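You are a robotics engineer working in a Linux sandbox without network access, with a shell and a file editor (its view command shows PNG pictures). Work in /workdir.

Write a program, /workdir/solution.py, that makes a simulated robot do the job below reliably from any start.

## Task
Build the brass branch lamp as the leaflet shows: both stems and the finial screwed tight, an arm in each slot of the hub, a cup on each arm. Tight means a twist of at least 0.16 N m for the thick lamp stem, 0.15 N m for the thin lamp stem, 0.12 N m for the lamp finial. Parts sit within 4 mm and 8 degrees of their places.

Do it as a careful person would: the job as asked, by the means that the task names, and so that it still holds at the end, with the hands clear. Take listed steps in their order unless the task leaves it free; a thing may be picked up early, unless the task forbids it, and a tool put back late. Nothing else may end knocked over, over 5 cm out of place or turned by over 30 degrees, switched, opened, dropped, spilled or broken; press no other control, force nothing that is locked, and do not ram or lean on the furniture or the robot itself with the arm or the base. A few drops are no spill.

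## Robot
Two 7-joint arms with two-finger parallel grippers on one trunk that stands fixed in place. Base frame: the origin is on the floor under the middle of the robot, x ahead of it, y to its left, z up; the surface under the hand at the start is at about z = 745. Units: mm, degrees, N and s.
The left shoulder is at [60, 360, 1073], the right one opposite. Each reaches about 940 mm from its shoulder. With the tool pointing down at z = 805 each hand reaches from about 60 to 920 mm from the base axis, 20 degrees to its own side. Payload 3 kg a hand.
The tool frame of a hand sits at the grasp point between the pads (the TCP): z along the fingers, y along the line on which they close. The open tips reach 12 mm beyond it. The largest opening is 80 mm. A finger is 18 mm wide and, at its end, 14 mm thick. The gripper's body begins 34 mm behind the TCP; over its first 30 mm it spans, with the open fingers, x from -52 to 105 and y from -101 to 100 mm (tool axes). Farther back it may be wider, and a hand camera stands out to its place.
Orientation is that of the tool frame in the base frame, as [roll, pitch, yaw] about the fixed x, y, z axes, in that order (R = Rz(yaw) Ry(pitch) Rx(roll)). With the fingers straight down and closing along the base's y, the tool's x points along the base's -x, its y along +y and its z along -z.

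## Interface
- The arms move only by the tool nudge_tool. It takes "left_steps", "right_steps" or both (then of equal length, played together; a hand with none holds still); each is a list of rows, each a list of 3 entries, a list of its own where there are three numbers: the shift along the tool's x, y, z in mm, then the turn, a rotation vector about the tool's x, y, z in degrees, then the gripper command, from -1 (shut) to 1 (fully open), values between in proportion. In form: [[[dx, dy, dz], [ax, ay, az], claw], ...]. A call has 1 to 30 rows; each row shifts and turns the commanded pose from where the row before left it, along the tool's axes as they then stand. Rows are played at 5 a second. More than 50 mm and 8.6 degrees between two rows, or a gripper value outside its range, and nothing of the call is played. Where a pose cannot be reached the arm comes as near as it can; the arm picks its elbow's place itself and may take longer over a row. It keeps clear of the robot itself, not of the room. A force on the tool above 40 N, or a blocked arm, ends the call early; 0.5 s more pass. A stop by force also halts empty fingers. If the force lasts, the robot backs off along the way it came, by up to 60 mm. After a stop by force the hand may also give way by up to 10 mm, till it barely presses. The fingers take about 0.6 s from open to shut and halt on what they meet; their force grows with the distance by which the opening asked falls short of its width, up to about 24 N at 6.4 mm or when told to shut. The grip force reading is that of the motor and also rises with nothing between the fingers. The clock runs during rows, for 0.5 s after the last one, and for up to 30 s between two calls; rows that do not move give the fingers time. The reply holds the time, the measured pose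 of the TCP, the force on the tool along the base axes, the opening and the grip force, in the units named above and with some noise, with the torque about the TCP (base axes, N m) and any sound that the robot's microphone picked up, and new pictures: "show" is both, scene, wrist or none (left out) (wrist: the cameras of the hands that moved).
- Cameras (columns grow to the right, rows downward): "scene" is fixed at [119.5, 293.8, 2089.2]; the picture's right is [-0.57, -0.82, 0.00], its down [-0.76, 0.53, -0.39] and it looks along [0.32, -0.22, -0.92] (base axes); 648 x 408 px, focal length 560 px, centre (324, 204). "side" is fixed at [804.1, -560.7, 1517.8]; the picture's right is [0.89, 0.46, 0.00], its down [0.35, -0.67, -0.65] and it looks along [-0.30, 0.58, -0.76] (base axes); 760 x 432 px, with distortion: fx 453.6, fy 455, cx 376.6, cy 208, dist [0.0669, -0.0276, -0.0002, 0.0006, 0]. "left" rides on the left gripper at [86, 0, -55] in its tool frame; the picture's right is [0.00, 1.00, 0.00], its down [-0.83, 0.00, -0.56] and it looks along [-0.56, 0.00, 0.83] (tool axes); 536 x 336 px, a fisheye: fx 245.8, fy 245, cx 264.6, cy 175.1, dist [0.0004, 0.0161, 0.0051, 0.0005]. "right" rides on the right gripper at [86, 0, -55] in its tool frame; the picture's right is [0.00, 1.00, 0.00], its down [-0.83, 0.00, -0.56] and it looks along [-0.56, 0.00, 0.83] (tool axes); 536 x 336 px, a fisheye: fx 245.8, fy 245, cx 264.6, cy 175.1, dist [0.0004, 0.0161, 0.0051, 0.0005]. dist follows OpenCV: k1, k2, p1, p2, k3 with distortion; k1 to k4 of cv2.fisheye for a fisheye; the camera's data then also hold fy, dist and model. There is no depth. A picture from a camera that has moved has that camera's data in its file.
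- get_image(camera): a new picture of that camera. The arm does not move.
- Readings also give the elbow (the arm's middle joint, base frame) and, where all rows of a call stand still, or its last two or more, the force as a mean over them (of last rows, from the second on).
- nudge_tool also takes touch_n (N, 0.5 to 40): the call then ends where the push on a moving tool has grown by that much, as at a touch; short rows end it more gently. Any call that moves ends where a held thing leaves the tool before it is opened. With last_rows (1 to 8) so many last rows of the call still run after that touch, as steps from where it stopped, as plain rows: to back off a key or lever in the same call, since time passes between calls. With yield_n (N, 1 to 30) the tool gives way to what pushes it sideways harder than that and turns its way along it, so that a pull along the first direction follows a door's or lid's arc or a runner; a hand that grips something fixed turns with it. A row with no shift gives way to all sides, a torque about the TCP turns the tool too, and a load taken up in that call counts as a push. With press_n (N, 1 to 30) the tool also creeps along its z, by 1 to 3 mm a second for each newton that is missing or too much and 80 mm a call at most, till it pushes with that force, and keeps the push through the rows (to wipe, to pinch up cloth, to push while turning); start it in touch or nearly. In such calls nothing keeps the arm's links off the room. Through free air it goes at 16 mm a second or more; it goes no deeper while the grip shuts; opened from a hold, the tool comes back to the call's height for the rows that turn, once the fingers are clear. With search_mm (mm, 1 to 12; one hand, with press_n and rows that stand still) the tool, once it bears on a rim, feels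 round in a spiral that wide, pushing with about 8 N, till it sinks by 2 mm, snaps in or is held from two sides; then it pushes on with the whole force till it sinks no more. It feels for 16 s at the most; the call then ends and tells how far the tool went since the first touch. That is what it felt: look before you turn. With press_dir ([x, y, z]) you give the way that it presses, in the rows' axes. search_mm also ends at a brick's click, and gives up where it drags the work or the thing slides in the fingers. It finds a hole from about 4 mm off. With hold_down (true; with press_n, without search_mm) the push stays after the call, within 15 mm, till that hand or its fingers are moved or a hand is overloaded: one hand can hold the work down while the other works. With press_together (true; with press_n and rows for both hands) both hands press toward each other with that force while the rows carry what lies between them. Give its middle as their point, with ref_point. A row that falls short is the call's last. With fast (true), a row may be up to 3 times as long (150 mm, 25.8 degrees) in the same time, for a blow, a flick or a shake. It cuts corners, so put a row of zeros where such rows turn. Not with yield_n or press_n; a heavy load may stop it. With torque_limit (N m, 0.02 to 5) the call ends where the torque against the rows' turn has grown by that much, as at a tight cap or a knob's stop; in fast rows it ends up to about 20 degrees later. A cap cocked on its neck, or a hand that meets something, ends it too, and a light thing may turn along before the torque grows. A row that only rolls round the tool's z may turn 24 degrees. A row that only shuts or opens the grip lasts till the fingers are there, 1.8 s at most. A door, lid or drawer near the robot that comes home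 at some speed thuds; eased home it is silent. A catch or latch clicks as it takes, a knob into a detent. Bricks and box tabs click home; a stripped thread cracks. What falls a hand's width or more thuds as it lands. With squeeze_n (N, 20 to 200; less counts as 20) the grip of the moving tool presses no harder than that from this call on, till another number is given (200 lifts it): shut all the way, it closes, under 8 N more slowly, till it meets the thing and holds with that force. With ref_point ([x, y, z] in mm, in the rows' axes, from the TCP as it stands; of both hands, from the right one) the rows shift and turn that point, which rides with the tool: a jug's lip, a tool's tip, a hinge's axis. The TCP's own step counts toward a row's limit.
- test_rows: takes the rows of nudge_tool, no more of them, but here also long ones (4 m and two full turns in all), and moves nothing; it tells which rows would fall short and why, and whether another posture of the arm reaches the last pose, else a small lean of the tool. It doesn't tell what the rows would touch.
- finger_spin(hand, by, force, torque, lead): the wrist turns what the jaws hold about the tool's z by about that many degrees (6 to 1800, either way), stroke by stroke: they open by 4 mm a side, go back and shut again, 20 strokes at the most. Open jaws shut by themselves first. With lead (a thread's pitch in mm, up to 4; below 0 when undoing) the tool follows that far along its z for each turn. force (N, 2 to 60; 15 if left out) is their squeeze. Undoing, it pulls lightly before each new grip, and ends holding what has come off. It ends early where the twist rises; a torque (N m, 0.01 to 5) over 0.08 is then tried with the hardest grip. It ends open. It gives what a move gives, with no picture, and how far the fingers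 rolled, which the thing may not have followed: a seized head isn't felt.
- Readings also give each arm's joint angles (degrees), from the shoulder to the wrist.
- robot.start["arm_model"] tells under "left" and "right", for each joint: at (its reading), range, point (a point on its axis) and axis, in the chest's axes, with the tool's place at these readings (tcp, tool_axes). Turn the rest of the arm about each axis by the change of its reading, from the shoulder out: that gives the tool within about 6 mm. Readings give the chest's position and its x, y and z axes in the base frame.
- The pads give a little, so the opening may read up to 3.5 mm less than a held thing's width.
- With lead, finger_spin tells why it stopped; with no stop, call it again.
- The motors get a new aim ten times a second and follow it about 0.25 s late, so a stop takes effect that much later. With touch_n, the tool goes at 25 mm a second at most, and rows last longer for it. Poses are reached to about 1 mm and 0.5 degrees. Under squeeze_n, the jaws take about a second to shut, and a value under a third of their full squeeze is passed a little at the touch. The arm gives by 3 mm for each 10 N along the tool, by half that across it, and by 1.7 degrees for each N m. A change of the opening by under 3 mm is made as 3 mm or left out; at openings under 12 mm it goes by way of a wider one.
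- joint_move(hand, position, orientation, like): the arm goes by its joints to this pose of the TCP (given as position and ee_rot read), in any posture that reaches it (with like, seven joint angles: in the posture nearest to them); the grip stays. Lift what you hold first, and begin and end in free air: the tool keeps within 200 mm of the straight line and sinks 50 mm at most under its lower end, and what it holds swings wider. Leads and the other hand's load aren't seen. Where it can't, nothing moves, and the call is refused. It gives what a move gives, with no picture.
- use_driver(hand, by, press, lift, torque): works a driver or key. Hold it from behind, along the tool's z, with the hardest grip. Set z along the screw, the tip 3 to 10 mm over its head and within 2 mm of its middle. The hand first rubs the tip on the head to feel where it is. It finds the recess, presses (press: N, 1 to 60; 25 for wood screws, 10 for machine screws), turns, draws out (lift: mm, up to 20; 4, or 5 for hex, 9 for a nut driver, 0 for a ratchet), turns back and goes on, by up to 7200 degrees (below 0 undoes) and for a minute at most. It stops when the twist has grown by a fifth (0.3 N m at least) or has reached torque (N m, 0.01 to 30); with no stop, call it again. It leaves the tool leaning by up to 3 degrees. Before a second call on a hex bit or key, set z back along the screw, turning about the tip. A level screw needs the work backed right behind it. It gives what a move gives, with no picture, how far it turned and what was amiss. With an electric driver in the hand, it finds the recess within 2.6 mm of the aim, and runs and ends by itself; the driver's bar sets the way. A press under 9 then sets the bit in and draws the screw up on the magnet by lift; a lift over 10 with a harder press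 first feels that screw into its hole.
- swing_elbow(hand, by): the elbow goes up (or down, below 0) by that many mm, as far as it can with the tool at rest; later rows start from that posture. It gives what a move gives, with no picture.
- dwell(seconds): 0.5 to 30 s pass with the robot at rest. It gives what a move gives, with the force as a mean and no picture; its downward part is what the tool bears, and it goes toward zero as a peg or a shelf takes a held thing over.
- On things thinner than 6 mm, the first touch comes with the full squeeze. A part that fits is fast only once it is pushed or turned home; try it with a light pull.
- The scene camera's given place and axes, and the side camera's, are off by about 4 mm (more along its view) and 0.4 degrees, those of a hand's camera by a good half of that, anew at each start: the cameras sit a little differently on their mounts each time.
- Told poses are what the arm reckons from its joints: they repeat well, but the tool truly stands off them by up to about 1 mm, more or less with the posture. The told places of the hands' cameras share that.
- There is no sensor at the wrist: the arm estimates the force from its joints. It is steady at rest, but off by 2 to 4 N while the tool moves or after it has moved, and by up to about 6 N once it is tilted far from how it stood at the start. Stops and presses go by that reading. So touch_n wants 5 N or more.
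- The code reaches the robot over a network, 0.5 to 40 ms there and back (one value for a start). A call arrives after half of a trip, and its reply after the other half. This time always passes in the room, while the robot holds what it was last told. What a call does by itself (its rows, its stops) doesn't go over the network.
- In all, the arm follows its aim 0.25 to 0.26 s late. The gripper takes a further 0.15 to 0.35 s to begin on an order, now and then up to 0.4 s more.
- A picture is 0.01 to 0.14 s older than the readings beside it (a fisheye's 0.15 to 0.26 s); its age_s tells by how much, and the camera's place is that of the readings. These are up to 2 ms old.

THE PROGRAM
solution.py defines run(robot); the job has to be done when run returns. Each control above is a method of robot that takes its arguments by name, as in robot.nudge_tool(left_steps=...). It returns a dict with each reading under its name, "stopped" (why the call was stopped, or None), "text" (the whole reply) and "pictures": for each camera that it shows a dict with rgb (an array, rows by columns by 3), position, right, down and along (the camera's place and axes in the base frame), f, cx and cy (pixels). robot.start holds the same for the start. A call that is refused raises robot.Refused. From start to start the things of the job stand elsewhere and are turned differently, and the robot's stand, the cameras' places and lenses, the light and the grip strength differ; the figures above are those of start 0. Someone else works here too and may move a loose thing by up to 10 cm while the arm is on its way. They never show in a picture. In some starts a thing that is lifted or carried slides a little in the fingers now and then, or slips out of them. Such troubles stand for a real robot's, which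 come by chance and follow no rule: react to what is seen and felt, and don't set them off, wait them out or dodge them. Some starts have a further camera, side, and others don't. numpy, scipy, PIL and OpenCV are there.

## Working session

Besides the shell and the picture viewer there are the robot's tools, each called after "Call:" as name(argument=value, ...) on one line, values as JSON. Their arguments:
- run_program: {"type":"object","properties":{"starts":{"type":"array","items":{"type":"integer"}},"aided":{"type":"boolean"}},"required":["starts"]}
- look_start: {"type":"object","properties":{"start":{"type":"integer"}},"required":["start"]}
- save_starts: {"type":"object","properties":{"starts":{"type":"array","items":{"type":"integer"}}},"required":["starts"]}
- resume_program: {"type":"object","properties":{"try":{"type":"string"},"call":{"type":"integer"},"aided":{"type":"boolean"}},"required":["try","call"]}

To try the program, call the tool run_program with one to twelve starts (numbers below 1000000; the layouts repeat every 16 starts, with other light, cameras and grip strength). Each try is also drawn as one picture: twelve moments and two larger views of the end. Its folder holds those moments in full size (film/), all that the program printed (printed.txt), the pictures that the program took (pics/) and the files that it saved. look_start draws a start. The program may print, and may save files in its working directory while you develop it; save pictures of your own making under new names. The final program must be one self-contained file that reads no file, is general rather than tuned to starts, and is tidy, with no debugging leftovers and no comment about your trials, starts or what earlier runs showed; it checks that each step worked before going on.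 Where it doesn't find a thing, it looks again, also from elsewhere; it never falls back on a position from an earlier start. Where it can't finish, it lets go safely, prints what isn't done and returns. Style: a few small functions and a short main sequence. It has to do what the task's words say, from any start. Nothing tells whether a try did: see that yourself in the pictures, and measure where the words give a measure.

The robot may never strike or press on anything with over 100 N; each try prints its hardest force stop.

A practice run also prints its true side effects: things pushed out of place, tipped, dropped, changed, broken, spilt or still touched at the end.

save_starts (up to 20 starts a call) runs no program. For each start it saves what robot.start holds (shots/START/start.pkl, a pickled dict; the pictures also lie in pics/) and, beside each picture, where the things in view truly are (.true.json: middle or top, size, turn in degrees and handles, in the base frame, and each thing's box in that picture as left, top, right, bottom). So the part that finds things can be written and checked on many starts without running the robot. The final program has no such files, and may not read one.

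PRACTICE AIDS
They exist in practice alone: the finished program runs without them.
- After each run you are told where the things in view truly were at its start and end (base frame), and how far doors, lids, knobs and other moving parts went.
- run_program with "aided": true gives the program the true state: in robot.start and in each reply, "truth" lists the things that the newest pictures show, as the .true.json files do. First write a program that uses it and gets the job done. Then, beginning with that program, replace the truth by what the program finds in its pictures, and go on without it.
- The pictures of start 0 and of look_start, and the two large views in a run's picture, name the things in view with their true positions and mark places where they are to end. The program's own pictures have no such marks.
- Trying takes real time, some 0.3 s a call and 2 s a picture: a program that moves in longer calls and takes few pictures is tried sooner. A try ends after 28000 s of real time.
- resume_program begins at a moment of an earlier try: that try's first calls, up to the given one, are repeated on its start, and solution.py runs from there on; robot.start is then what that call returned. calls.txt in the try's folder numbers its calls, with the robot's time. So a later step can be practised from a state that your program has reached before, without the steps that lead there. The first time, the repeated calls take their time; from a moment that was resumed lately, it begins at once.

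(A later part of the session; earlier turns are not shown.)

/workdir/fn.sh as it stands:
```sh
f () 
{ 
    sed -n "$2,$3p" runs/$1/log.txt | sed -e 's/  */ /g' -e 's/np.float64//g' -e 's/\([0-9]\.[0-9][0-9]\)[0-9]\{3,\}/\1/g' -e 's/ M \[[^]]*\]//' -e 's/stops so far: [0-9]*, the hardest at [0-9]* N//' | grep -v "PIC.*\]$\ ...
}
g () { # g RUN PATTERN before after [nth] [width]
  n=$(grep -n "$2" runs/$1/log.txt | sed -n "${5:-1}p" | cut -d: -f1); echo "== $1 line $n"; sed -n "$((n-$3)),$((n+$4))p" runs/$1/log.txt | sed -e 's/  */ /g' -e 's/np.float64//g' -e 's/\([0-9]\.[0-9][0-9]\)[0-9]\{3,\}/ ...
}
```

View /workdir/runs/041_start156/film.png

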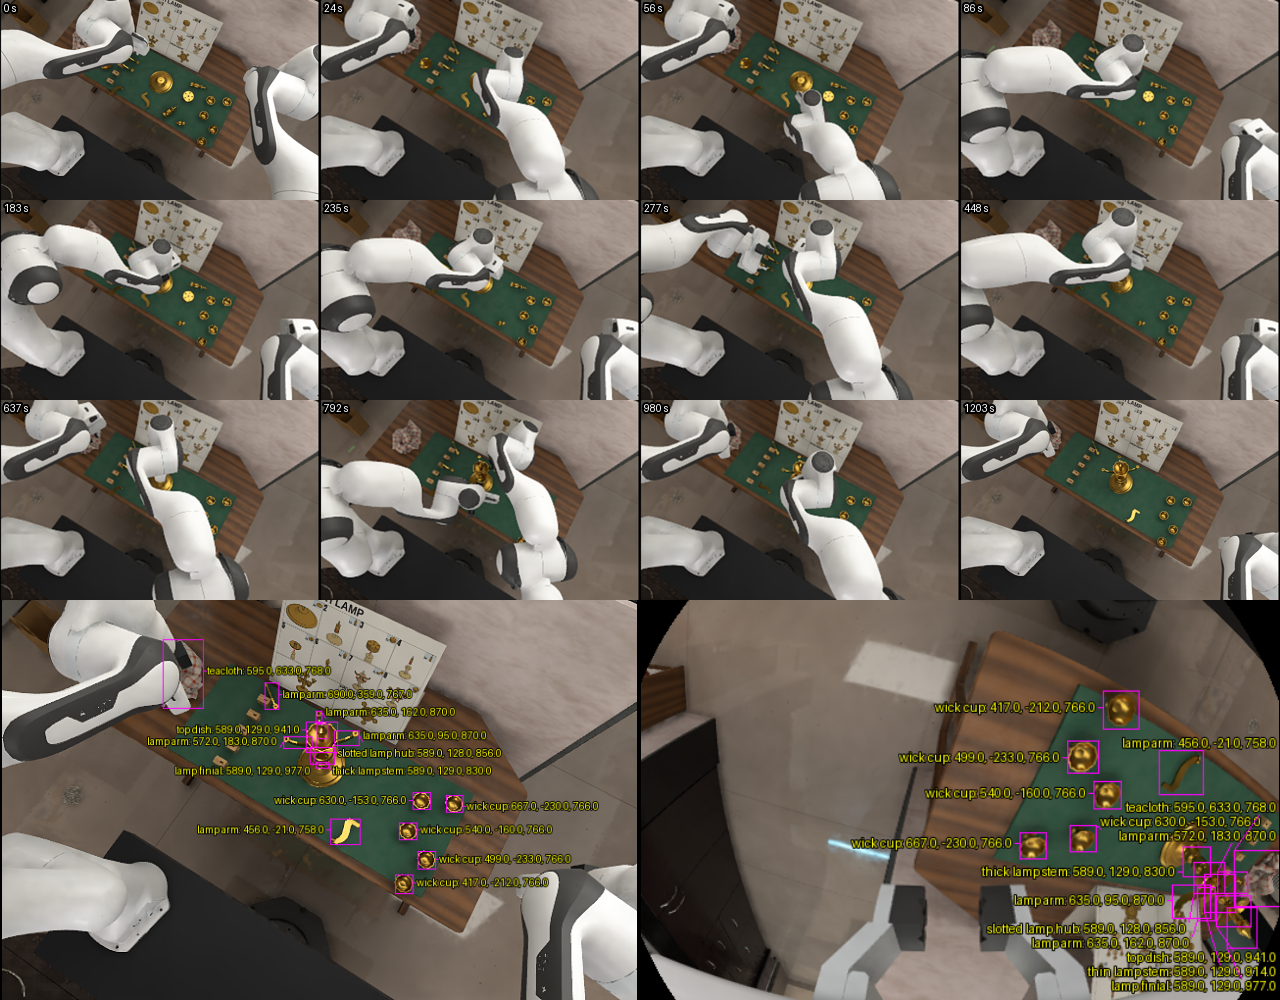

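```bash
cd /workdir; . ./fn.sh; f 041_start156 708 925 190
```

```text
 arm [572.1 183. 870.2] yaw 107.8 tilt 0.6
 #340 l t886.4 [560.5 215.8 927. ] [-179.7, 26.0, 108.2] F [ 0.9 -1.4 -1. ] w 17.9 0.2 q [ 12 5 2 138 47 31 -98] 
CHECKPOINT call 340 lamp 9 YAWS []
fetch arm [571.5 72.5 870.2] yaw -108.3 tilt 0.0 direct [array([inf, inf, inf, inf, inf]), array([3.1, 2.6, 2.4, 2.3, 1.8])]
pick arm right hold 50 cost 35.5 [425.3 318.6 758. ] yaw -24.8 tilt 90.1
 #341 l t888.6 [ 486.4 420.6 1071.4] [180.0, 0.0, 89.8] F [0.9 0.9 0.6] w 17.9 0.0 q [ -7 -20 -1 140 0 60 -98] 
 #342 r t889.8 [449.5 69.4 948.9] [179.9, 21.9, -150.0] F [ 0.2 0.5 -1.3] w 79.8 0.0 q [ 18 10 28 133 -33 19 45] 
 #343 r t891.9 [372.5 286.8 877. ] [-177.8, 0.0, -114.7] F [ 1. 1.6 -0.1] w 79.8 0.0 q [64 42 1 85 -4 53 2] 
 #344 r t893.0 [442.6 285.9 826.5] [-177.9, 0.0, -114.8] F [ 0. 1.4 -0.8] w 79.8 0.1 q [59 54 1 72 -4 54 -3] 
 see support 0.84 moved ((0.83), (2.28))
 arm [425.9 318.1 757.6] yaw -22.6 tilt 90.2
 #346 r t895.2 [445.2 286.9 791.6] [-177.6, 0.3, -112.6] F [-0.8 0.7 -0.9] w 20.0 0.0 q [59 58 1 71 -4 51 -5] 
 #347 r t897.5 [446.2 285.4 766.3] [-177.7, 0.2, -112.5] F [ 0. -0.6 2.5] w 20.0 0.2 q [59 60 1 70 -4 49 -5] 
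 short 1.2 low True
 #348 r t898.6 [446. 285.6 765.9] [-177.7, 0.2, -112.5] F [-0.5 1.7 1.9] w 4.8 40.0 q [59 60 1 70 -4 49 -5] 
 width 4.8 nominal 6.0
 #349 r t899.8 [446. 285.6 799.9] [-177.6, 0.1, -112.5] F [ 0.2 1.3 -2. ] w 4.8 40.8 q [58 57 2 71 -5 52 -5] 
 hold arm support 0.88 89 change [ 0. -0. 0.2] [ 5. -3.1 0. ]
 arm [425.2 318.3 792.9] yaw -22.5 tilt 90.1
handover right to hold 21 cost 26.6 [ 570.9 190. 1070. ] yaw -150.0 tilt 0.0
 #351 r t902.7 [443.5 286.4 859.4] [-177.6, 0.1, -112.5] F [ 0.4 1.7 -1.1] w 4.8 40.0 q [58 51 2 73 -5 56 -5] 
 #352 r t904.9 [ 439.4 213.5 1025. ] [148.9, -44.5, 179.0] F [-0.5 0.1 -0.5] w 4.8 40.3 q [42 30 3 90 54 74 36] 
 #353 r t908.2 [ 476.2 169.5 1203.2] [168.4, -89.7, 131.3] F [ 0.2 1.6 -0.8] w 4.8 40.3 q [ 28 17 7 101 90 84 62] 
 #354 r t910.1 [ 546.3 168.7 1092.8] [172.3, -89.6, 127.6] F [-0.7 1.4 0.1] w 4.8 40.1 q [28 34 4 89 88 88 56] 
 #355 l t912.1 [ 470.4 287.4 1007.6] [-164.9, 51.3, 100.9] F [-0.1 1.4 0.1] w 17.9 0.1 q [ -8 -7 -2 142 52 75 -124] 
 #356 l t915.8 [ 572.5 264.8 1036.7] [0.5, 77.4, -59.6] F [ 0. -1.6 1. ] w 17.9 0.1 q [ -8 9 -3 144 112 94 -154] 
 hold arm support 0.69 103 change [ 2.8 -0.5 0.8] [ 5.9 -2.9 0.6]
 arm [ 568.6 191.3 1072.7] yaw -144.2 tilt 3.3
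 #359 l t918.1 [ 571.4 253.2 1039.3] [-3.0, 74.4, -56.7] F [ 2.2 -0.6 -0.8] w 23.9 0.0 q [ -7 7 -1 148 122 93 -157] 
 #360 l t920.6 [ 596.4 218.2 1051.1] [-3.0, 74.4, -56.9] F [-0.2 0.1 -2.9] w 23.9 0.1 q [ -4 8 2 144 127 89 -156] 
 #361 l t921.7 [ 596.4 218.2 1051.1] [-3.0, 74.4, -56.9] F [ 0.3 -0.7 -2.3] w 0.0 31.0 q [ -4 8 2 144 127 89 -156] 
 width 0.0 nominal 9.5
 #362 l t922.8 [ 596.4 218.2 1051.1] [-3.0, 74.4, -56.9] F [ 0.4 -0.7 -2.2] w 14.0 0.0 q [ -4 8 2 144 127 89 -156] 
 #363 l t923.9 [ 562.3 264.9 1034.8] [-3.2, 74.4, -57.0] F [ 2.7 -1.6 -1.8] w 14.0 0.2 q [ -8 7 -2 149 120 95 -158] 
TROUBLE the arm was not handed over
 #364 l t924.8 [ 562.5 264.6 1034.9] [-3.1, 74.4, -56.9] F [ 2.7 -1.6 -1.7] w 14.0 0.1 q [ -8 7 -2 149 120 95 -158] 
 #365 r t925.7 [ 546. 169.2 1093. ] [175.8, -89.6, 124.1] F [-1.2 1.7 -0.8] w 4.6 39.9 q [28 34 4 89 88 88 56] 
put down [460.9 276.6 758.4] yaw -90.0 tilt 90.0 0.35 -2.99
 #366 l t929.4 [ 487.1 420.3 1070.8] [179.8, -0.1, 30.4] F [ 0.4 0.6 -0.5] w 14.0 0.0 q [ -7 -20 -1 140 0 60 -158] 
 #367 r t930.6 [ 545.5 169.7 1203.2] [-175.7, -89.5, 115.6] F [ 0.3 0.6 -1.6] w 4.6 40.6 q [27 28 5 86 88 87 67] 
 #368 r t933.3 [441.6 245.9 807.4] [178.1, -2.8, -179.3] F [0.2 0.4 0.4] w 4.6 39.8 q [57 49 0 84 4 46 54] 
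 #369 r t936.8 [441.3 245.7 766.2] [178.2, -2.9, -179.4] F [0.3 1.2 2.1] w 4.6 40.6 q [57 54 1 83 4 44 54] 
 #370 r t937.7 [440.6 245.7 766.7] [178.3, -2.7, -179.4] F [0.6 1.1 2.4] w 18.4 0.0 q [57 54 0 83 4 44 54] 
 #371 r t938.8 [443.6 243.5 824.9] [178.2, -2.8, -179.4] F [ 0.5 0.2 -0.9] w 18.6 0.0 q [56 47 1 85 4 48 54] 
 peek left rating 0.4 cost 1.0 eye [ 445.4 238.3 1043. ] tilt 19
 #372 r t940.3 [ 524.1 113.3 1015.2] [178.1, -2.8, -179.4] F [-0.2 0.6 -0.2] w 18.6 0.0 q [44 23 1 95 3 63 43] 
 #373 r t943.2 [ 487.5 -419.4 1070.8] [-179.9, -0.1, 118.3] F [0.4 0. 0.5] w 18.6 0.0 q [ -8 -20 0 140 0 60 54] 
 #374 l t947.8 [508.7 237.7 963. ] [180.0, -18.9, 179.9] F [ 0.8 2.5 -0.1] w 14.0 0.1 q [ 14 4 0 128 5 67 11] 
 peek left rating 0.3 cost 1.5 eye [ 483.2 238.3 1061.3] tilt 2
 #376 l t949.5 [ 567.2 238.3 1053.8] [179.9, -2.1, 179.9] F [1.5 1. 0.8] w 14.0 0.0 q [ 13 -2 0 124 0 61 13] 
 #377 l t950.4 [ 567.4 238.3 1003.3] [179.9, -2.1, 179.9] F [-0.2 0.4 0.8] w 14.0 0.0 q [ 13 1 0 127 0 54 13] 
 peek left rating 0.1 cost 0.0 eye [530.9 438.3 985. ] tilt 2
 #379 l t953.0 [615.2 437.5 927.5] [179.9, -2.1, 179.9] F [0.8 0.9 0.8] w 14.0 0.0 q [ -7 14 -1 123 0 46 -8] 
 peek left rating 0.1 cost 0.0 eye [460.9 438.3 985. ] tilt 19
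 #381 l t955.5 [524.4 438.1 904.8] [179.8, -18.9, 180.0] F [ 2.7 1.6 -0.5] w 14.0 0.1 q [ -7 11 -2 128 -3 59 -7] 
 peek right rating 0.4 cost 1.0 eye [ 445.4 18.3 1043. ] tilt 19
 #383 l t957.7 [ 486.5 420.3 1071.4] [-179.9, 0.0, -178.7] F [ 0.5 1.4 -1.7] w 14.0 0.0 q [ -6 -20 -2 140 0 60 -6] 
 #384 r t960.4 [509.6 17.6 963.2] [-179.9, -19.1, 179.9] F [0.7 0.9 0. ] w 18.6 0.0 q [ 36 22 1 103 12 71 32] 
 peek right rating 0.3 cost 1.5 eye [ 483.2 18.3 1061.3] tilt 2
 #386 r t962.7 [ 566.9 18.8 1053.1] [179.9, -2.0, 179.9] F [0.1 0.5 0. ] w 18.6 0.1 q [37 16 -1 99 2 66 36] 
 #387 r t963.7 [ 566.7 18.3 1002.3] [179.9, -2.1, 179.9] F [0.6 0.9 0.3] w 18.6 0.1 q [ 37 19 -1 103 2 60 36] 
 peek right rating 0.1 cost 0.0 eye [ 530.9 -181.7 985. ] tilt 2
 #389 r t966.3 [ 614.7 -182.1 927.5] [179.9, -2.0, 179.9] F [0.7 0.4 0.1] w 18.6 0.0 q [ 18 17 0 118 1 47 17] 
 peek right rating 0.1 cost 0.0 eye [ 460.9 -181.7 985. ] tilt 19
 #391 r t968.1 [ 524.1 -181.8 905.6] [-179.9, -18.8, 179.9] F [0.8 1.6 0.6] w 18.6 0.0 q [ 17 14 2 124 6 60 15] 
board [570.9 128.3]
 survey foot [589. 127.7 753. ] yaw 0.0 tilt 0.0
 survey thick stem [589. 127.7 785. ] yaw 0.0 tilt 0.0
 survey hub [589. 127.7 845. ] yaw 179.7 tilt 0.0
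 survey thin stem [589. 127.7 867. ] yaw 179.7 tilt 0.0
 survey dish [589. 127.7 929. ] yaw -0.3 tilt 0.0
 survey finial [589. 127.7 953. ] yaw 179.7 tilt 0.0
 survey arm [636.1 161.5 870.2] yaw 35.7 tilt 0.0
 survey arm [635.7 93.3 870.2] yaw -36.3 tilt 0.0
 survey arm [571.4 182.9 870.2] yaw 107.7 tilt 0.0
 survey cup [ 416.5 -213. 753.2] yaw 40.9 tilt 0.1
 survey cup [ 498.1 -233.8 753.1] yaw 41.9 tilt 0.1
 survey cup [ 539.2 -161. 753. ] yaw 12.4 tilt 0.0
 survey cup [ 630.2 -154.5 752.9] yaw -2.8 tilt 0.0
 survey cup [ 666.3 -231.7 752.9] yaw 37.6 tilt 0.1
 survey arm [460.3 277.9 758.3] yaw -89.4 tilt 90.0
 survey arm [689.4 356.5 766.7] yaw -124.1 tilt 13.9
 peek left rating 0.4 cost 0.0 eye [ 506.5 270.6 1008. ] tilt 14
 #393 r t973.6 [ 487.4 -420. 1070.3] [-179.9, 0.1, 156.7] F [ 0.2 0.1 -0.5] w 18.6 0.1 q [ -8 -20 0 140 0 60 16] 
 #394 l t975.5 [554.8 186.1 975.6] [-180.0, 14.1, 120.2] F [0.3 2.2 0.4] w 14.0 0.1 q [ 13 0 5 138 17 34 -55] 
 peek right rating 0.4 cost 0.0 eye [ 506.5 -15.2 1008. ] tilt 14
 #396 l t977.7 [ 486.9 420.4 1070.2] [180.0, 0.1, 132.8] F [2. 0.8 0.1] w 14.0 0.0 q [ -7 -20 -1 140 0 60 -55] 
 #397 r t979.7 [555.2 69.5 974.8] [-179.7, 13.8, -120.0] F [ 0.9 0.8 -0.4] w 18.6 0.1 q [ 40 19 0 112 8 36 -25] 
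 lamp left support 0.82 282 moved [ 0.9 -0.4 -0. ] to [589.9 127.3]
 slots [((0.03), (-32.4)), ((0.03), (-25.4)), ((0.13), (-12.1)), ((0.29), (-4.1)), ((0.72), (-0.1)), ((0.63), (0.5)), ((0.12), (9.4)), ((0.02), (24.4)), ((0.05), (30.2))]
 hub [589.9 127.3 845. ] yaw 179.7 tilt 0.0
fetch arm [571.6 72.2 870.2] yaw -108.3 tilt 0.0 direct [array([inf, inf, inf, inf, inf]), array([3.1, 2.6, 2.4, 2.3, 1.8])]
pick arm left hold 22 cost 33.2 [460.3 277.9 758.3] yaw -89.4 tilt 90.0
 #399 r t983.0 [ 486.8 -419.5 1070.6] [179.7, 0.2, -163.1] F [ 0.1 0.8 -0.9] w 18.6 0.1 q [ -7 -20 -1 140 0 60 -25] 
 #400 l t984.9 [493.3 320.4 827.2] [-176.1, -12.2, 179.9] F [1.8 2.3 1.7] w 14.0 0.0 q [ 4 14 0 141 8 37 -2] 
 see support 0.92 moved ((0.91), (0.66))
 arm [460.8 278.6 758.5] yaw -88.7 tilt 90.0
 #402 l t986.7 [485.8 319.1 794. ] [-175.6, -11.9, -179.7] F [1.4 0.8 1.2] w 23.9 0.3 q [ 3 18 1 142 10 32 -3] 
 #403 l t989.3 [480.7 317. 768.9] [-175.6, -11.9, -179.7] F [0.2 0.9 0.2] w 23.9 0.1 q [ 3 22 2 142 10 28 -4] stopped in row 9 (left hand): the force on the tool changed by as much 
 short 1.3 low True
 #404 l t990.4 [480.7 317. 768.9] [-175.6, -11.9, -179.7] F [0.1 1. 0.3] w 8.7 40.3 q [ 3 22 2 142 10 28 -4] 
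 width 8.7 nominal 9.5
 #405 l t991.2 [481.2 317.2 786.3] [-175.6, -11.8, -179.7] F [ 1.8 1. -0.4] w 0.0 30.9 q [ 3 19 2 143 10 30 -3] stopped in row 2 (left hand): the held thing left the tool; the comman 
TROUBLE the arm has slipped out
 #406 l t992.1 [481.2 317.3 786. ] [-175.6, -11.8, -179.7] F [ 1.6 1.4 -0.3] w 0.0 31.3 q [ 3 19 2 143 10 30 -3] 
 #407 l t993.2 [481.2 317.3 786. ] [-175.6, -11.8, -179.7] F [ 1.6 1.2 -0.4] w 14.0 0.1 q [ 3 19 2 143 10 30 -3] 
 #408 l t996.0 [493.6 321.6 844.5] [-175.6, -11.8, -179.7] F [ 0.5 2.6 -0.1] w 14.0 0.0 q [ 3 11 1 142 8 39 -2] 
 #409 r t997.0 [ 487.5 -419.1 1070.7] [179.8, 0.1, -163.0] F [-0.2 0.5 -0.6] w 18.6 0.0 q [ -7 -20 0 140 0 60 -25] 
 peek left rating 0.3 cost 0.0 eye [460.9 308.3 985. ] tilt 19
 #410 l t997.9 [506.2 326.1 903.5] [-175.6, -11.8, -179.7] F [ 1.3 0.7 -0.4] w 14.0 0.1 q [ 3 4 0 139 7 48 -1] 
 #411 l t998.9 [523.5 308. 904.7] [180.0, -18.9, -179.8] F [1.3 2.8 0. ] w 14.0 0.0 q [ 5 10 1 129 2 59 5] 
 peek left rating 0.2 cost 0.0 eye [530.9 308.3 985. ] tilt 2
 #413 l t1000.5 [615.2 308.2 927.3] [-179.9, -2.2, -179.9] F [0.5 1.7 1.1] w 14.0 0.1 q [ 5 14 0 123 0 45 5] 
 peek left rating 0.1 cost 0.0 eye [530.9 508.3 985. ] tilt 2
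 #415 l t1003.1 [616. 507.4 926.8] [-179.9, -2.1, -179.8] F [ 1.5 1.6 -0.8] w 14.0 0.0 q [-14 16 -1 120 0 46 -14] 
 peek left rating 0.1 cost 0.0 eye [460.9 508.3 985. ] tilt 19
 #417 l t1004.8 [524.7 507.9 905.4] [179.9, -18.8, -179.8] F [1.9 3. 0.7] w 14.0 0.0 q [-13 13 -3 125 -5 60 -12] 
 peek right rating 0.8 cost 1.0 eye [ 445.4 88.3 1043. ] tilt 19
 #419 l t1007.8 [ 486.7 420.4 1070.6] [179.9, -0.2, 175.6] F [1.6 1.9 0.1] w 14.0 0.1 q [ -9 -20 1 140 0 60 -13] 
 #420 r t1010.8 [ 509.2 87.1 1013.1] [180.0, -18.8, -179.8] F [ 0.1 0.9 -0.8] w 18.6 0.1 q [40 26 2 88 12 80 38] 
 #421 r t1012.4 [508.7 88. 962.9] [-179.9, -18.9, -179.8] F [ 0.1 1.1 -0.4] w 18.6 0.1 q [40 29 2 92 12 74 37] 
 peek right rating 0.4 cost 2.0 eye [ 467.3 88.3 1086.8] tilt 2
 #423 r t1013.9 [ 551.3 87.9 1028.7] [179.9, -2.0, -180.0] F [0.3 1.2 0.1] w 18.6 0.1 q [43 23 -1 93 2 66 41] 
 peek right rating 0.1 cost 0.0 eye [ 530.9 -111.7 985. ] tilt 2
 #425 r t1015.8 [ 614.7 -112.4 927.1] [179.7, -1.9, -179.9] F [ 1.2 0.7 -1.1] w 18.6 0.0 q [ 24 21 0 112 2 48 23] 
 peek right rating 0.1 cost 0.0 eye [ 460.9 -111.7 985. ] tilt 19
 #427 r t1017.5 [ 524.2 -112.4 905.5] [179.9, -18.7, -179.9] F [0. 0.6 0.1] w 18.6 0.2 q [ 23 18 3 118 8 61 20] 
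board [570.9 128.3]
 survey foot [589.2 127.5 753. ] yaw 0.0 tilt 0.0
 survey thick stem [589.2 127.5 785. ] yaw 0.0 tilt 0.0
 survey hub [589.2 127.5 845. ] yaw 179.7 tilt 0.0
 survey thin stem [589.2 127.5 867. ] yaw 179.7 tilt 0.0
 survey dish [589.2 127.5 929. ] yaw -0.3 tilt 0.0
 survey finial [589.2 127.5 953. ] yaw 179.7 tilt 0.0
 survey arm [636.3 161.4 870.2] yaw 35.7 tilt 0.0
 survey arm [635.9 93.2 870.2] yaw -36.3 tilt 0.0
 survey arm [571.6 182.8 870.2] yaw 107.7 tilt 0.0
 survey cup [ 416. -213.6 753.1] yaw 39.7 tilt 0.0
 survey cup [ 539.2 -161. 753. ] yaw 12.1 tilt 0.1
 survey cup [ 498.4 -234.6 753. ] yaw 7.3 tilt 0.1
 survey cup [ 666.1 -231.9 753. ] yaw 0.2 tilt 0.0
 survey cup [ 630.6 -155.5 752.9] yaw 35.0 tilt 0.0
 survey arm [458.5 272.9 758.3] yaw -89.1 tilt 89.9
 survey arm [689.4 356.2 766.7] yaw -124.4 tilt 13.9
 peek left rating 0.4 cost 0.0 eye [ 506.7 270.4 1008. ] tilt 14
 #429 r t1023.9 [ 487.3 -419.3 1071.1] [-179.9, 0.0, 151.4] F [ 0.4 1. -0.8] w 18.6 0.0 q [ -8 -20 0 140 0 60 21] 
 #430 l t1025.6 [555.8 186.3 975.2] [179.9, 13.8, 120.0] F [1.6 1. 0.1] w 14.0 0.0 q [ 10 0 8 137 17 34 -55] 
 peek right rating 0.4 cost 0.0 eye [ 506.7 -15.4 1008. ] tilt 14
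 #432 l t1028.3 [ 487.1 419.3 1071.2] [179.9, 0.1, 132.6] F [-0.1 1.3 0.5] w 14.0 0.1 q [ -7 -20 -1 140 0 60 -55] 
 #433 r t1031.1 [555.2 66.9 975.2] [-179.9, 14.0, -120.3] F [-0.6 0.4 -0.1] w 18.6 0.0 q [ 41 18 0 113 8 36 -26] 
 lamp left support 0.85 299 moved [ 0.3 0.5 -0. ] to [589.5 128. ]
 slots [((0.04), (-31.0)), ((0.02), (-25.9)), ((0.11), (-12.6)), ((0.26), (-4.5)), ((0.73), (0.3)), ((0.72), (0.4)), ((0.08), (11.6)), ((0.02), (25.4)), ((0.04), (30.4))]
 hub [589.5 128. 845. ] yaw 179.7 tilt 0.0
fetch arm [571.2 72.9 870.2] yaw -108.3 tilt 0.0 direct [array([inf, inf, inf, inf, inf]), array([3.1, 2.6, 2.4, 2.3, 1.8])]
pick arm left hold 22 cost 32.6 [458.5 272.9 758.3] yaw -89.1 tilt 89.9
 #435 r t1035.1 [ 487.3 -419.5 1070.8] [179.9, 0.1, -162.3] F [0.9 0.7 0.1] w 18.6 0.0 q [ -7 -20 -1 140 0 60 -25] 
```

```bash
cd /workdir; ls src; cat src/j_*.py
```

```text
a_geom.py
b_shapes.py
c_vision.py
d_search.py
e_kin.py
f_body.py
g_hand.py
h_bench.py
i_plan.py
j_carry.py
k_fit.py
l_main.py


# ---------------------------------------------------------------- taking and passing parts

def close_on(hand, part, hold):
    """Shuts the fingers on a part; tells whether they hold it as meant."""
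    hand.grip(0)
    if hand.width > part.shape.widths[hold] + 2:   # a part that lies askew needs time to turn
        hand.play(still=5)
    log("  width", hand.width, "nominal", part.shape.widths[hold])  #DEV
    return abs(hand.width - part.shape.widths[hold]) < 2.5 + 0.05 * hand.width


def take(hand, part, hold, ideal):
    """Records a part in the hand, squared by the pads; ideal is where the tool would be for an exact grasp."""
    off = inverse(ideal) @ hand.pose
    grasp = part.shape.grasps[hold] @ shift(off[0, 3], 0, off[2, 3]) @ turn(Y, rotation_vector(off)[1])
    part.put(hand.pose @ inverse(grasp), hand)
    hand.part, hand.hold = part, hold


def check_hold(hand, views):
    """Measures how the part sits in the fingers; tells whether it was made out."""
    part = hand.part
    if hand.empty:
        raise Trouble(f"the {part.shape.name} has slipped out")
    alone = all(view.hand is hand for view in views)   # its own camera judges distance badly, and tells only of a clear slide
    tilt = 0.4 if part.shape.widths[hand.hold] < 5 else 1.8   # the pads keep a flat part square
    result = locate(part.shape, part.pose, views, [1 if alone else 2, 0.6, 2.5, tilt, 4, tilt], hand.pose)
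    if result.support < 0.6:
        slid = locate(part.shape, part.pose, views, [4, 0.6, 5, 3, 14, 3], hand.pose, 70)
        result = slid if slid.support > 0.6 and slid.merit > result.merit + 15 else result
    change = inverse(hand.pose) @ result.pose @ inverse(part.pose) @ hand.pose  #DEV
    log("  hold", part.shape.name, "support %.2f" % result.support, result.merit, "change", change[:3, 3], rotation_vector(change))  #DEV
    if result.support > 0.45 and not (alone and np.less(gap(result.pose @ hand.grasp, hand.pose), (5, 12)).all()):
        part.put(result.pose, hand)
    tru(part)  #DEV
    return result.support > 0.45


def release(hand):
    """Opens the fingers where they are; returns the part that they held."""
    part, hand.part = hand.part, None
    if part:
        part.put(part.pose)
    if hand.opening < 1:
        hand.grip(hand.width + 2 * PLAY)
    return part


def let_go(hand):
    release(hand)
    hand.move(hand.aim @ BACK[2])


def sight(bench, part, views):
    """Corrects where a loose part is; one on the lamp does not stand out from above, and goes by the lamp."""
    if part.carrier:
        find_lamp(bench, views)
        return True
    result = locate(part.shape, part.pose, views, FLAT)
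    log("  see support %.2f" % result.support, "moved", gap(result.pose, part.pose))  #DEV
    part.put(result.pose)
    tru(part)  #DEV
    return result.support > 0.35


def pick(bench, choice, least=None):
    """Looks at the chosen part from close by, adjusts the grasp to it and lifts it; returns the hand."""
    hand, part, shape = choice.hand, choice.part, choice.part.shape
    log("pick", shape.name, hand.name, "hold", choice.hold, "cost %.1f" % choice.cost, brief(part.pose))  #DEV
    park(bench, hand.other)
    for _ in range(3):
        travel(bench, hand, choice.tool @ BACK[2], choice.joints)
        choice = sight(bench, part, [hand.look()]) and any_pick(bench, [hand], [part], least, choice)
        if not choice:
            raise Trouble(f"the {shape.name} is not where it was")
        if np.less(gap(hand.pose, choice.tool @ BACK[2]), (20, 20)).all():
            break
    width = shape.widths[choice.hold]
    hand.opening = min(width + 2 * PLAY, 80)
    hand.move(choice.tool @ BACK[1], 12)
    low = bench.tip_height(choice.tool[None], np.array([width]))[0] < 1.5
    short = hand.feel(choice.tool @ shift(z=1.5 * low), 3)
    log("  short %.1f" % short, "low", low)  #DEV
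    if short > 4.5 or not close_on(hand, part, choice.hold):
        bench.missed.append(choice.tool)
        let_go(hand)
        raise Trouble(f"the {shape.name} was not gripped")
    bench.loose.remove(part)
    take(hand, part, choice.hold, part.pose @ choice.turn @ shape.grasps[choice.hold])
    hand.move(LIFT @ hand.aim, 12)
    check_hold(hand, [hand.look()])
    return hand


def meeting(bench, giver, least):
    """The best way for the other hand to take a part over: its grasp, and both hands' poses and joint angles."""
    taker, shape = giver.other, giver.part.shape
    places = meeting_places(bench, shape)
    places = places[ball_room(as_balls(apply(places, shape.middle)[:, None], 75), bench.obstacles(giver.part)) > 0]
    after = crowding(shape, giver.grasp, giver.width) + least[taker]
    first, giving = bench.rate(giver, (places @ giver.grasp)[:, None] @ BACK[[2, 0]], giver.width, giver.part, margin=20)
    first += giver.effort(giving[:, 1]) + 12 * bench.peril(apply(places, shape.middle))
    places, first, giving = (column[np.argsort(first)[:300]] for column in (places, first, giving[:, 1]))
    options = []
    for index in np.argsort(after, None)[:6]:
        turned, hold = np.unravel_index(index, after.shape)
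        grasp = shape.turns[turned] @ shape.grasps[hold]
        ways = (places @ grasp)[:, None] @ BACK[[0, 2]]
        second, taking = bench.rate(taker, ways, shape.widths[hold], giver.part, margin=20)
        cost = first + second + after[turned, hold] + taker.effort(taking[:, 1])
        options += [(cost[i], hold, grasp, places[i], giving[i], taking[i]) for i in np.flatnonzero(np.isfinite(cost))]
    for cost, hold, grasp, place, giving, taking in sorted(options, key=lambda option: option[0]):
        arms = ball_room(taker.chain.links(taking), giver.balls(giving)).min()
        if min(arms, ball_room(giver.chain.links(giving[None]), taker.balls(taking[0]))[0]) > 35:
            log("handover", giver.name, "to hold", hold, "cost %.1f" % cost, brief(place))  #DEV
            return hold, grasp, place, giving, taking[1]


def hand_over(bench, giver, hold, grasp, place, giving, taking):
    """Passes a part to the other hand, unless it is seen to have slid to where that grasp has no room."""
    taker, part = giver.other, giver.part
    park(bench, taker)
    travel(bench, giver, place @ giver.grasp, giving)
    travel(bench, taker, part.pose @ grasp @ BACK[2], taking)
    if not check_hold(giver, [giver.look(), taker.look()]):
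        raise Trouble(f"the {part.shape.name} is not seen in the fingers")
    turned = gap(part.shape.turns @ part.shape.grasps[hold], grasp)[1].argmin()
    if np.isinf(crowding(part.shape, giver.grasp, giver.width, 0)[turned, hold]) or gap(part.pose, place)[1] > 20:
        return
    taker.opening = min(part.shape.widths[hold] + 2 * PLAY, 80)
    taker.move(part.pose @ grasp @ shift(z=-45), 8)
    if taker.feel(part.pose @ grasp) > 4.5 or not close_on(taker, part, hold):
        let_go(taker)
        raise Trouble(f"the {part.shape.name} was not handed over")
    ideal = part.pose @ grasp
    release(giver)
    take(taker, part, hold, ideal)
    giver.move(giver.aim @ BACK[2])
    check_hold(taker, [giver.look(), taker.look()])


def resting_poses(hand):
    """How the held part may be set down on the origin, and at what cost; as a last resort it is left to topple."""
    shape = hand.part.shape
    rests = [min(rest @ shape.turns, key=lambda turned: (turned @ hand.grasp)[2, 2]) for rest in shape.rests]
    for rest, cost in [(rest, 0) for rest in rests] + [(DOWN @ hand.part.offset, 60)]:
        rest = shift(*-apply(rest, shape.middle)[:2], -apply(rest, shape.cloud)[:, 2].min()) @ rest
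        fall = max(0, -2 - apply(rest @ hand.grasp, finger_points(hand.width, FINGER_CORNERS))[:, 2].min())
        if (rest @ hand.grasp)[2, 2] < -0.6:
            yield shift(z=fall) @ rest, cost + 3 * fall + 3 * (rest @ hand.grasp)[2, 2]


def put_down(bench, hand, taker=None):
    """Sets the held part down in a free spot of the board; with a taker, in one where that hand can pick it up."""
    part, shape = hand.part, hand.part.shape
    spots = np.array([(x, y) for x in range(-110, 111, 22) for y in range(-350, 351, 25)]) + bench.board
    free = np.minimum(cKDTree(bench.obstacles(part)[:, :2]).query(spots)[0], norm(spots - bench.lamp[0].pose[:2, 3]) - 125)
    free = np.minimum(free - norm(shape.cloud - shape.middle).max(), 25)
    spots = spots[np.argsort(norm(spots - (400, 0 if taker else hand.pose[1, 3])) - 20 * free)[:16]]
    rests, costs = map(np.array, zip(*resting_poses(hand)))
    places = (shift(*spots.T, BOARD)[:, None, None] @ yaws(45)[:, None] @ rests).reshape(-1, 4, 4)
    tools = places @ hand.grasp
    cost, joints = bench.rate(hand, np.stack([tools @ BACK[2], tools, shift(z=40) @ tools], 1), hand.width, part)
    if taker:
        cost += np.minimum(bench.rate(taker, (places @ shape.grasps[0])[:, None] @ BACK, shape.widths[0], part)[0], 50)
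    best = np.argmin(cost + np.resize(costs, len(cost)))
    if np.isinf(cost[best]):
        raise Trouble(f"there is no place for the {shape.name}")
    log("put down", brief(places[best]), cost[best], costs[best % len(costs)])  #DEV
    park(bench, hand.other)
    travel(bench, hand, shift(z=40) @ tools[best], joints[best, 2])
    hand.feel(shift(z=-2) @ tools[best], 3)
    part.put(places[best])
    bench.loose.append(part)
    let_go(hand)


def move_aside(bench, part):
    """Moves a loose part to a free spot; tells whether a hand could get at it."""
    choice = any_pick(bench, bench.hands, [part])
    if choice:
        put_down(bench, pick(bench, choice))
    return bool(choice)


def uncover(bench, shape):
    """Moves a part out from under the branches, taking off the cups and arms above it; tells whether that can be done."""
    bare = copy(bench)
    bare.lamp = bench.lamp[:1 + len(COLUMN)]
    wanted = any_pick(bare, bench.hands, bench.lying(shape))
    while wanted and bench.lamp != bare.lamp:
        carriers = [part.carrier for part in bench.lamp]
        place = min((part for part in bench.lamp if part.shape in (ARM, CUP) and part not in carriers),
                    key=lambda part: norm((part.pose - wanted.tool)[:2, 3]))
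        bench.lamp.remove(place)
        bench.loose.append(copy(place))
        if not move_aside(bench, bench.loose[-1]):
            break
        if move_aside(bench, wanted.part):
            return True
    return False


def fetch(bench, shape, goal):
    """Gets a part into a hand, and into a grasp, that can seat it at the goal."""
    direct, least = prospects(bench, shape, goal)
    log("fetch", shape.name, brief(goal), "direct", [cost[shape.seating] for cost in direct.values()])  #DEV
    if np.isinf(list(direct.values())).all():
        raise Trouble(f"no hand gets to the place of the {shape.name}")
    for _ in range(10):
        hand = next((hand for hand in bench.hands if hand.part), None)
        if not hand:
            choice = next_pick(bench, shape, least)
            if not choice:
                freed = uncover(bench, shape)
                raise Trouble(f"one {shape.name} lay under the branches" if freed else f"no {shape.name} can be taken")
            hand = pick(bench, choice, least if choice.part.shape is shape else None)
        if hand.part.shape is not shape:
            put_down(bench, hand)
            continue
        now = np.inf
        if shape.seating[hand.hold] and hand.grasp[2, 2] < (-0.98 if shape.thread else 0):
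            now = seating_ways(bench, hand, shape, goal, hand.grasp[None], hand.width)[0][0]
        least[hand][hand.hold] += HANDOVER   # so that the part is not passed to and fro
        passed = (passes(bench, shape)[hand][hand.hold] + least[hand.other]).min()
        relayed = relay_cost(shape, direct)[hand.hold]
        if now <= min(passed, relayed) + 2 and np.isfinite(now):
            return hand
        way = passed < relayed and meeting(bench, hand, least)
        if way:
            hand_over(bench, hand, *way)
        else:
            put_down(bench, hand, min(direct, key=lambda other: direct[other].min()))
    raise Trouble(f"no hand can seat the {shape.name}")
```

```bash
cd /workdir; . ./fn.sh; f 041_start156 925 1152 190 | grep -v "survey\|peek" | awk '/pick arm/{p=1} p{print} /TROUBLE/{p=0}' ; echo; f 041_start156 922 955 190; grep -n "PIC" runs/041_start156/log.txt | sed -n '/^7[0-4]/p' | cut -c1-100; sed -n '/^ARM\|^def arm\|ARM_/,+12p' src/b_shapes.py | head -90
```

```text
pick arm left hold 22 cost 29.3 [459.5 -22. 758.8] yaw 179.4 tilt 90.0
 #491 r t1130.3 [ 487.2 -420.7 1071. ] [180.0, -0.1, -162.4] F [ 1.3 1.3 -0.3] w 18.6 0.0 q [ -7 -20 -1 140 0 60 -25] 
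 #492 l t1132.6 [510.8 -87.6 974. ] [-175.9, -11.9, 88.8] F [1.6 1.6 0.8] w 23.0 0.0 q [ 45 27 2 94 -6 71 -42] 
 #493 l t1133.9 [501.2 -55.5 827.6] [-176.0, -12.1, 88.7] F [1.1 0.9 0.8] w 23.0 0.0 q [ 43 35 1 105 -9 52 -40] 
 see support 0.89 moved ((0.81), (0.02))
 arm [459. -21.3 758.9] yaw 179.4 tilt 90.0
 #495 l t1136.4 [498.4 -48.6 793.7] [-175.9, -12.1, 88.7] F [0.6 1.8 1. ] w 23.0 0.0 q [ 43 38 1 106 -9 48 -40] 
 #496 l t1139.1 [497.3 -43.2 768.6] [-176.0, -12.1, 88.7] F [-0.4 1.2 1.1] w 23.0 0.0 q [ 43 40 1 106 -10 46 -40] stopped in row 9 (left hand): the force on the tool changed by as much 
 short 1.4 low True
 #497 l t1140.2 [497.3 -43.2 768.6] [-175.9, -12.1, 88.7] F [-0.6 1.3 0.8] w 8.7 39.9 q [ 43 40 1 106 -10 46 -40] 
 width 8.7 nominal 9.5
 #498 l t1140.9 [496.7 -43.5 787. ] [-176.0, -12.0, 88.7] F [ 1. 1.1 -0.9] w 0.0 31.4 q [ 43 38 1 107 -10 47 -40] stopped in row 2 (left hand): the held thing left the tool; the comman 
TROUBLE the arm has slipped out
pick arm left hold 22 cost 29.5 [458.2 -18.1 758.6] yaw 177.5 tilt 90.0
 #527 r t1184.5 [ 487.1 -419.1 1070.7] [180.0, -0.2, -162.6] F [ 0.8 1.9 -0.6] w 18.6 0.1 q [ -7 -20 0 140 0 60 -25] 
 #528 l t1187.5 [508.8 -84. 973.8] [-175.9, -11.9, 86.4] F [1.5 1.2 0.5] w 14.0 0.0 q [ 45 26 2 95 -7 70 -44] 
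 #529 l t1189.4 [499. -52.7 828. ] [-175.9, -11.9, 86.4] F [0.9 0.8 1.8] w 14.0 0.2 q [ 43 34 1 106 -9 51 -42] 
 see support 0.90 moved ((0.39), (0.24))
 arm [458. -17.9 758.8] yaw 177.7 tilt 90.0
 #531 l t1191.2 [497.2 -46.2 792.7] [-175.9, -11.9, 87.0] F [1.7 1.1 1.3] w 23.9 0.0 q [ 43 37 1 107 -10 48 -41] 
 #532 l t1193.5 [495.4 -40.4 768.6] [-176.0, -11.9, 87.0] F [0.6 1.3 4.2] w 23.9 0.0 q [ 43 40 1 107 -10 44 -41] 
 short 1.0 low True
 #533 l t1194.4 [495.8 -40.6 768.1] [-175.5, -12.0, 86.9] F [2.3 0.3 2.9] w 8.7 39.9 q [ 43 40 1 107 -10 45 -41] 
 width 8.7 nominal 9.5
 #534 l t1195.4 [495.1 -40.6 802.4] [-175.5, -11.9, 86.9] F [ 2.6 1.5 -0.5] w 0.0 30.9 q [ 42 36 2 108 -10 48 -42] stopped in row 3 (left hand): the held thing left the tool; the comman 
TROUBLE the arm has slipped out

pick arm left hold 22 cost 32.6 [458.5 272.9 758.3] yaw -89.1 tilt 89.9
 #435 r t1035.1 [ 487.3 -419.5 1070.8] [179.9, 0.1, -162.3] F [0.9 0.7 0.1] w 18.6 0.0 q [ -7 -20 -1 140 0 60 -25] 
 #436 l t1037.9 [491.2 315.2 826.2] [-179.8, -12.1, -180.0] F [3.1 2.3 1. ] w 14.0 0.1 q [ 5 14 0 142 2 37 4] 
 see support 0.94 moved ((0.87), (0.31))
 arm [458.7 273.7 758.5] yaw -88.8 tilt 89.9
 #438 l t1039.8 [484.2 316.9 791.2] [179.9, -11.8, -179.5] F [0. 0.9 1.1] w 23.9 0.1 q [ 5 18 0 142 2 31 4] 
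 #439 l t1042.0 [479. 316.8 766.7] [180.0, -11.7, -179.5] F [1.4 0.1 2.6] w 23.9 0.3 q [ 5 22 0 142 2 27 4] 
 short 1.2 low True
 #440 l t1043.2 [479. 316.4 766.8] [179.8, -11.8, -179.6] F [3. 1.4 2.6] w 9.0 39.9 q [ 6 22 0 142 2 27 4] 
 width 9.0 nominal 9.5
 #441 l t1044.2 [478.2 316.8 800.7] [179.7, -11.9, -179.6] F [ 2.3 1.6 -0.6] w 9.0 39.8 q [ 6 16 0 144 2 32 4] 
 hold arm support 0.95 238 change [0.5 0.8 0.2] [5. 0.5 0.1]
 arm [457.2 278.8 789. ] yaw -89.7 tilt 89.9
handover left to hold 0 cost 19.1 [570.9 -70. 970. ] yaw 120.0 tilt 0.0
 #443 l t1048.5 [490.9 316.6 859.1] [179.7, -11.9, -179.6] F [ 3. 1.6 -1.1] w 9.0 39.8 q [ 6 9 0 142 2 41 5] 
 #444 l t1049.7 [557.9 317.2 990.6] [179.7, -11.9, -179.6] F [ 1.7 2.3 -0.9] w 9.0 39.9 q [ 5 4 0 124 1 64 5] 
 #445 l t1051.7 [ 609.6 263. 1015.1] [147.4, -42.1, 121.7] F [ 2. 2.8 -1.4] w 9.0 39.7 q [ 22 13 2 116 -52 75 -21] 
 #446 l t1055.6 [ 660.4 21.5 1138.7] [0.3, -78.2, -150.1] F [ 3. 0.3 -2.3] w 9.0 40.1 q [ 41 22 5 107 -109 88 -49] 
 #447 l t1058.7 [ 580.6 -107.8 948.6] [-0.4, -78.4, -149.7] F [ 3.6 -1.7 -1.7] w 9.0 39.9 q [ 53 51 9 89 -103 103 -42] 
 #448 r t1062.1 [ 635.4 -169.6 1137.2] [-179.7, 20.0, 120.1] F [-0.2 0.4 -0.7] w 18.6 0.0 q [ 48 7 -25 102 -18 70 89] 
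REFUSED [ 66.4 12.5 -30. 111.8 -15.7 60.8 104.9]
 #449 r t1065.5 [ 555.4 -40.4 1027.2] [-179.8, 20.0, 120.1] F [0.8 0.3 0.2] w 18.6 0.1 q [ 17 12 22 110 -27 64 112] 
REFUSED [ 66.4 12.5 -30. 111.8 -15.7 60.8 104.9]
 hold arm support 0.74 156 change [ 0.9 0.9 -1.3] [ 3.8 -0.6 -0. ]
 arm [568.4 -71. 969.8] yaw 123.6 tilt 1.0
 #452 r t1068.6 [ 552.7 -47. 1013.1] [-179.3, 20.5, 123.6] F [1.2 1.3 0.4] w 18.6 0.1 q [-10 17 51 113 -37 66 116] 
703:    #338 l PIC 97 [-0.4  0.2  0.4] [-3. -0. -1.]
705:    #339 r PIC 98 [ 0.7 -0.3  1.2] [-1. -0. -0.]
719:    #345 r PIC 99 [ 1.3 -0.4  1.1] [-1. -0. -0.]
728:    #350 r PIC 100 [1.2 0.1 1.2] [-2.  0. -0.]
740:    #357 r PIC 101 [ 1.3 -0.3  0.9] [-3. -1.  1.]
741:    #358 l PIC 102 [-0.7  0.3  0.7] [-3.  1. -0.]
ARM_SEATING = [grasp for x, z, lean in [(13, 1, 20), (11, 1, 24), (10, 1, 28), (8, 2, 33), (6, 3, 40)]
               for grasp in by_faces(x, z, lean, sides=[180])]
ARM = Shape("arm", plates([(-43, -3.9), (-43, -19.3), (-41.4, -22.5), (-34.4, -22.5), (-32.8, -19.3), (-32.8, -3.9)],
                          [(-43, -3.9), (-43, 10.4), (-28.2, 15.5), (-13.3, 10), (-23.9, -3.9)],
                          [(-23.9, -3.9), (-13.3, 10), (4.8, 4.6), (5.5, -12.8), (-10.8, -9.5)],
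                          [(4.8, 4.6), (17.7, 5.5), (21.8, -8.9), (5.5, -12.8)],
                          [(17.7, 5.5), (24.7, 9.5), (37.3, 9.5), (36, 2.2), (21.8, -8.9)])
            + [apply(PIN, piece) for piece in lathe([(7.7, 9.5), (7.7, 12), (3, 12), (3, 20.2), (1.5, 22.4)], 16)],
            (-3, 0, -3), leaning(2, 14) + list(turn(Y, -4) @ turn(X, np.array([90, -90]))),
            ARM_SEATING + by_faces(8, 0, 0, 12) + by_faces(-24, 9, -45, sides=[0]) + by_faces(-36, 3, -100)
            + by_faces(-28, 15, -14) + by_faces(-10, 6, -14)
            + by_edges(-37.9, -21, 90, 9.5, 0, 12, -25) + by_edges(-3, -2, 14, 17.5, 0, -20, 20) + by_edges(12, -3, -9, 16.5, 0)
            + by_edges(-24, 5, 12, 19, 0) + by_edges(32, 22, 90, 6, 0),
            seating=len(ARM_SEATING), step=360, entry=19.3, tip=(-38, 0, -22.5))

SLOTS = Outline(list(apply(yaws(72), box((15.2, 24.8), (-2.05, 2.05), [22]))), dark=True)
HUB.outlines.append(SLOTS)
IN_SLOTS = yaws(72) @ shift(58, 0, 25.2)   # the poses of the arms on the hub
FOOT_SPOT = np.array([20, 0])   # where the foot stands, from the board's middle
RACK = shift(np.arange(-120, 101, 55), 235, 0)   # the blocks that hold arms, from the board's middle
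IN_RACK = RACK @ turn(Z, -90) @ shift(38, 0, 22.7) @ turn(Y, 2)
COLUMN = [THICK, HUB, THIN, DISH, FINIAL]
KIT = {FOOT: 1, DISH: 1, HUB: 1, THICK: 1, CUP: 5, THIN: 1, ARM: 5, FINIAL: 1}
```

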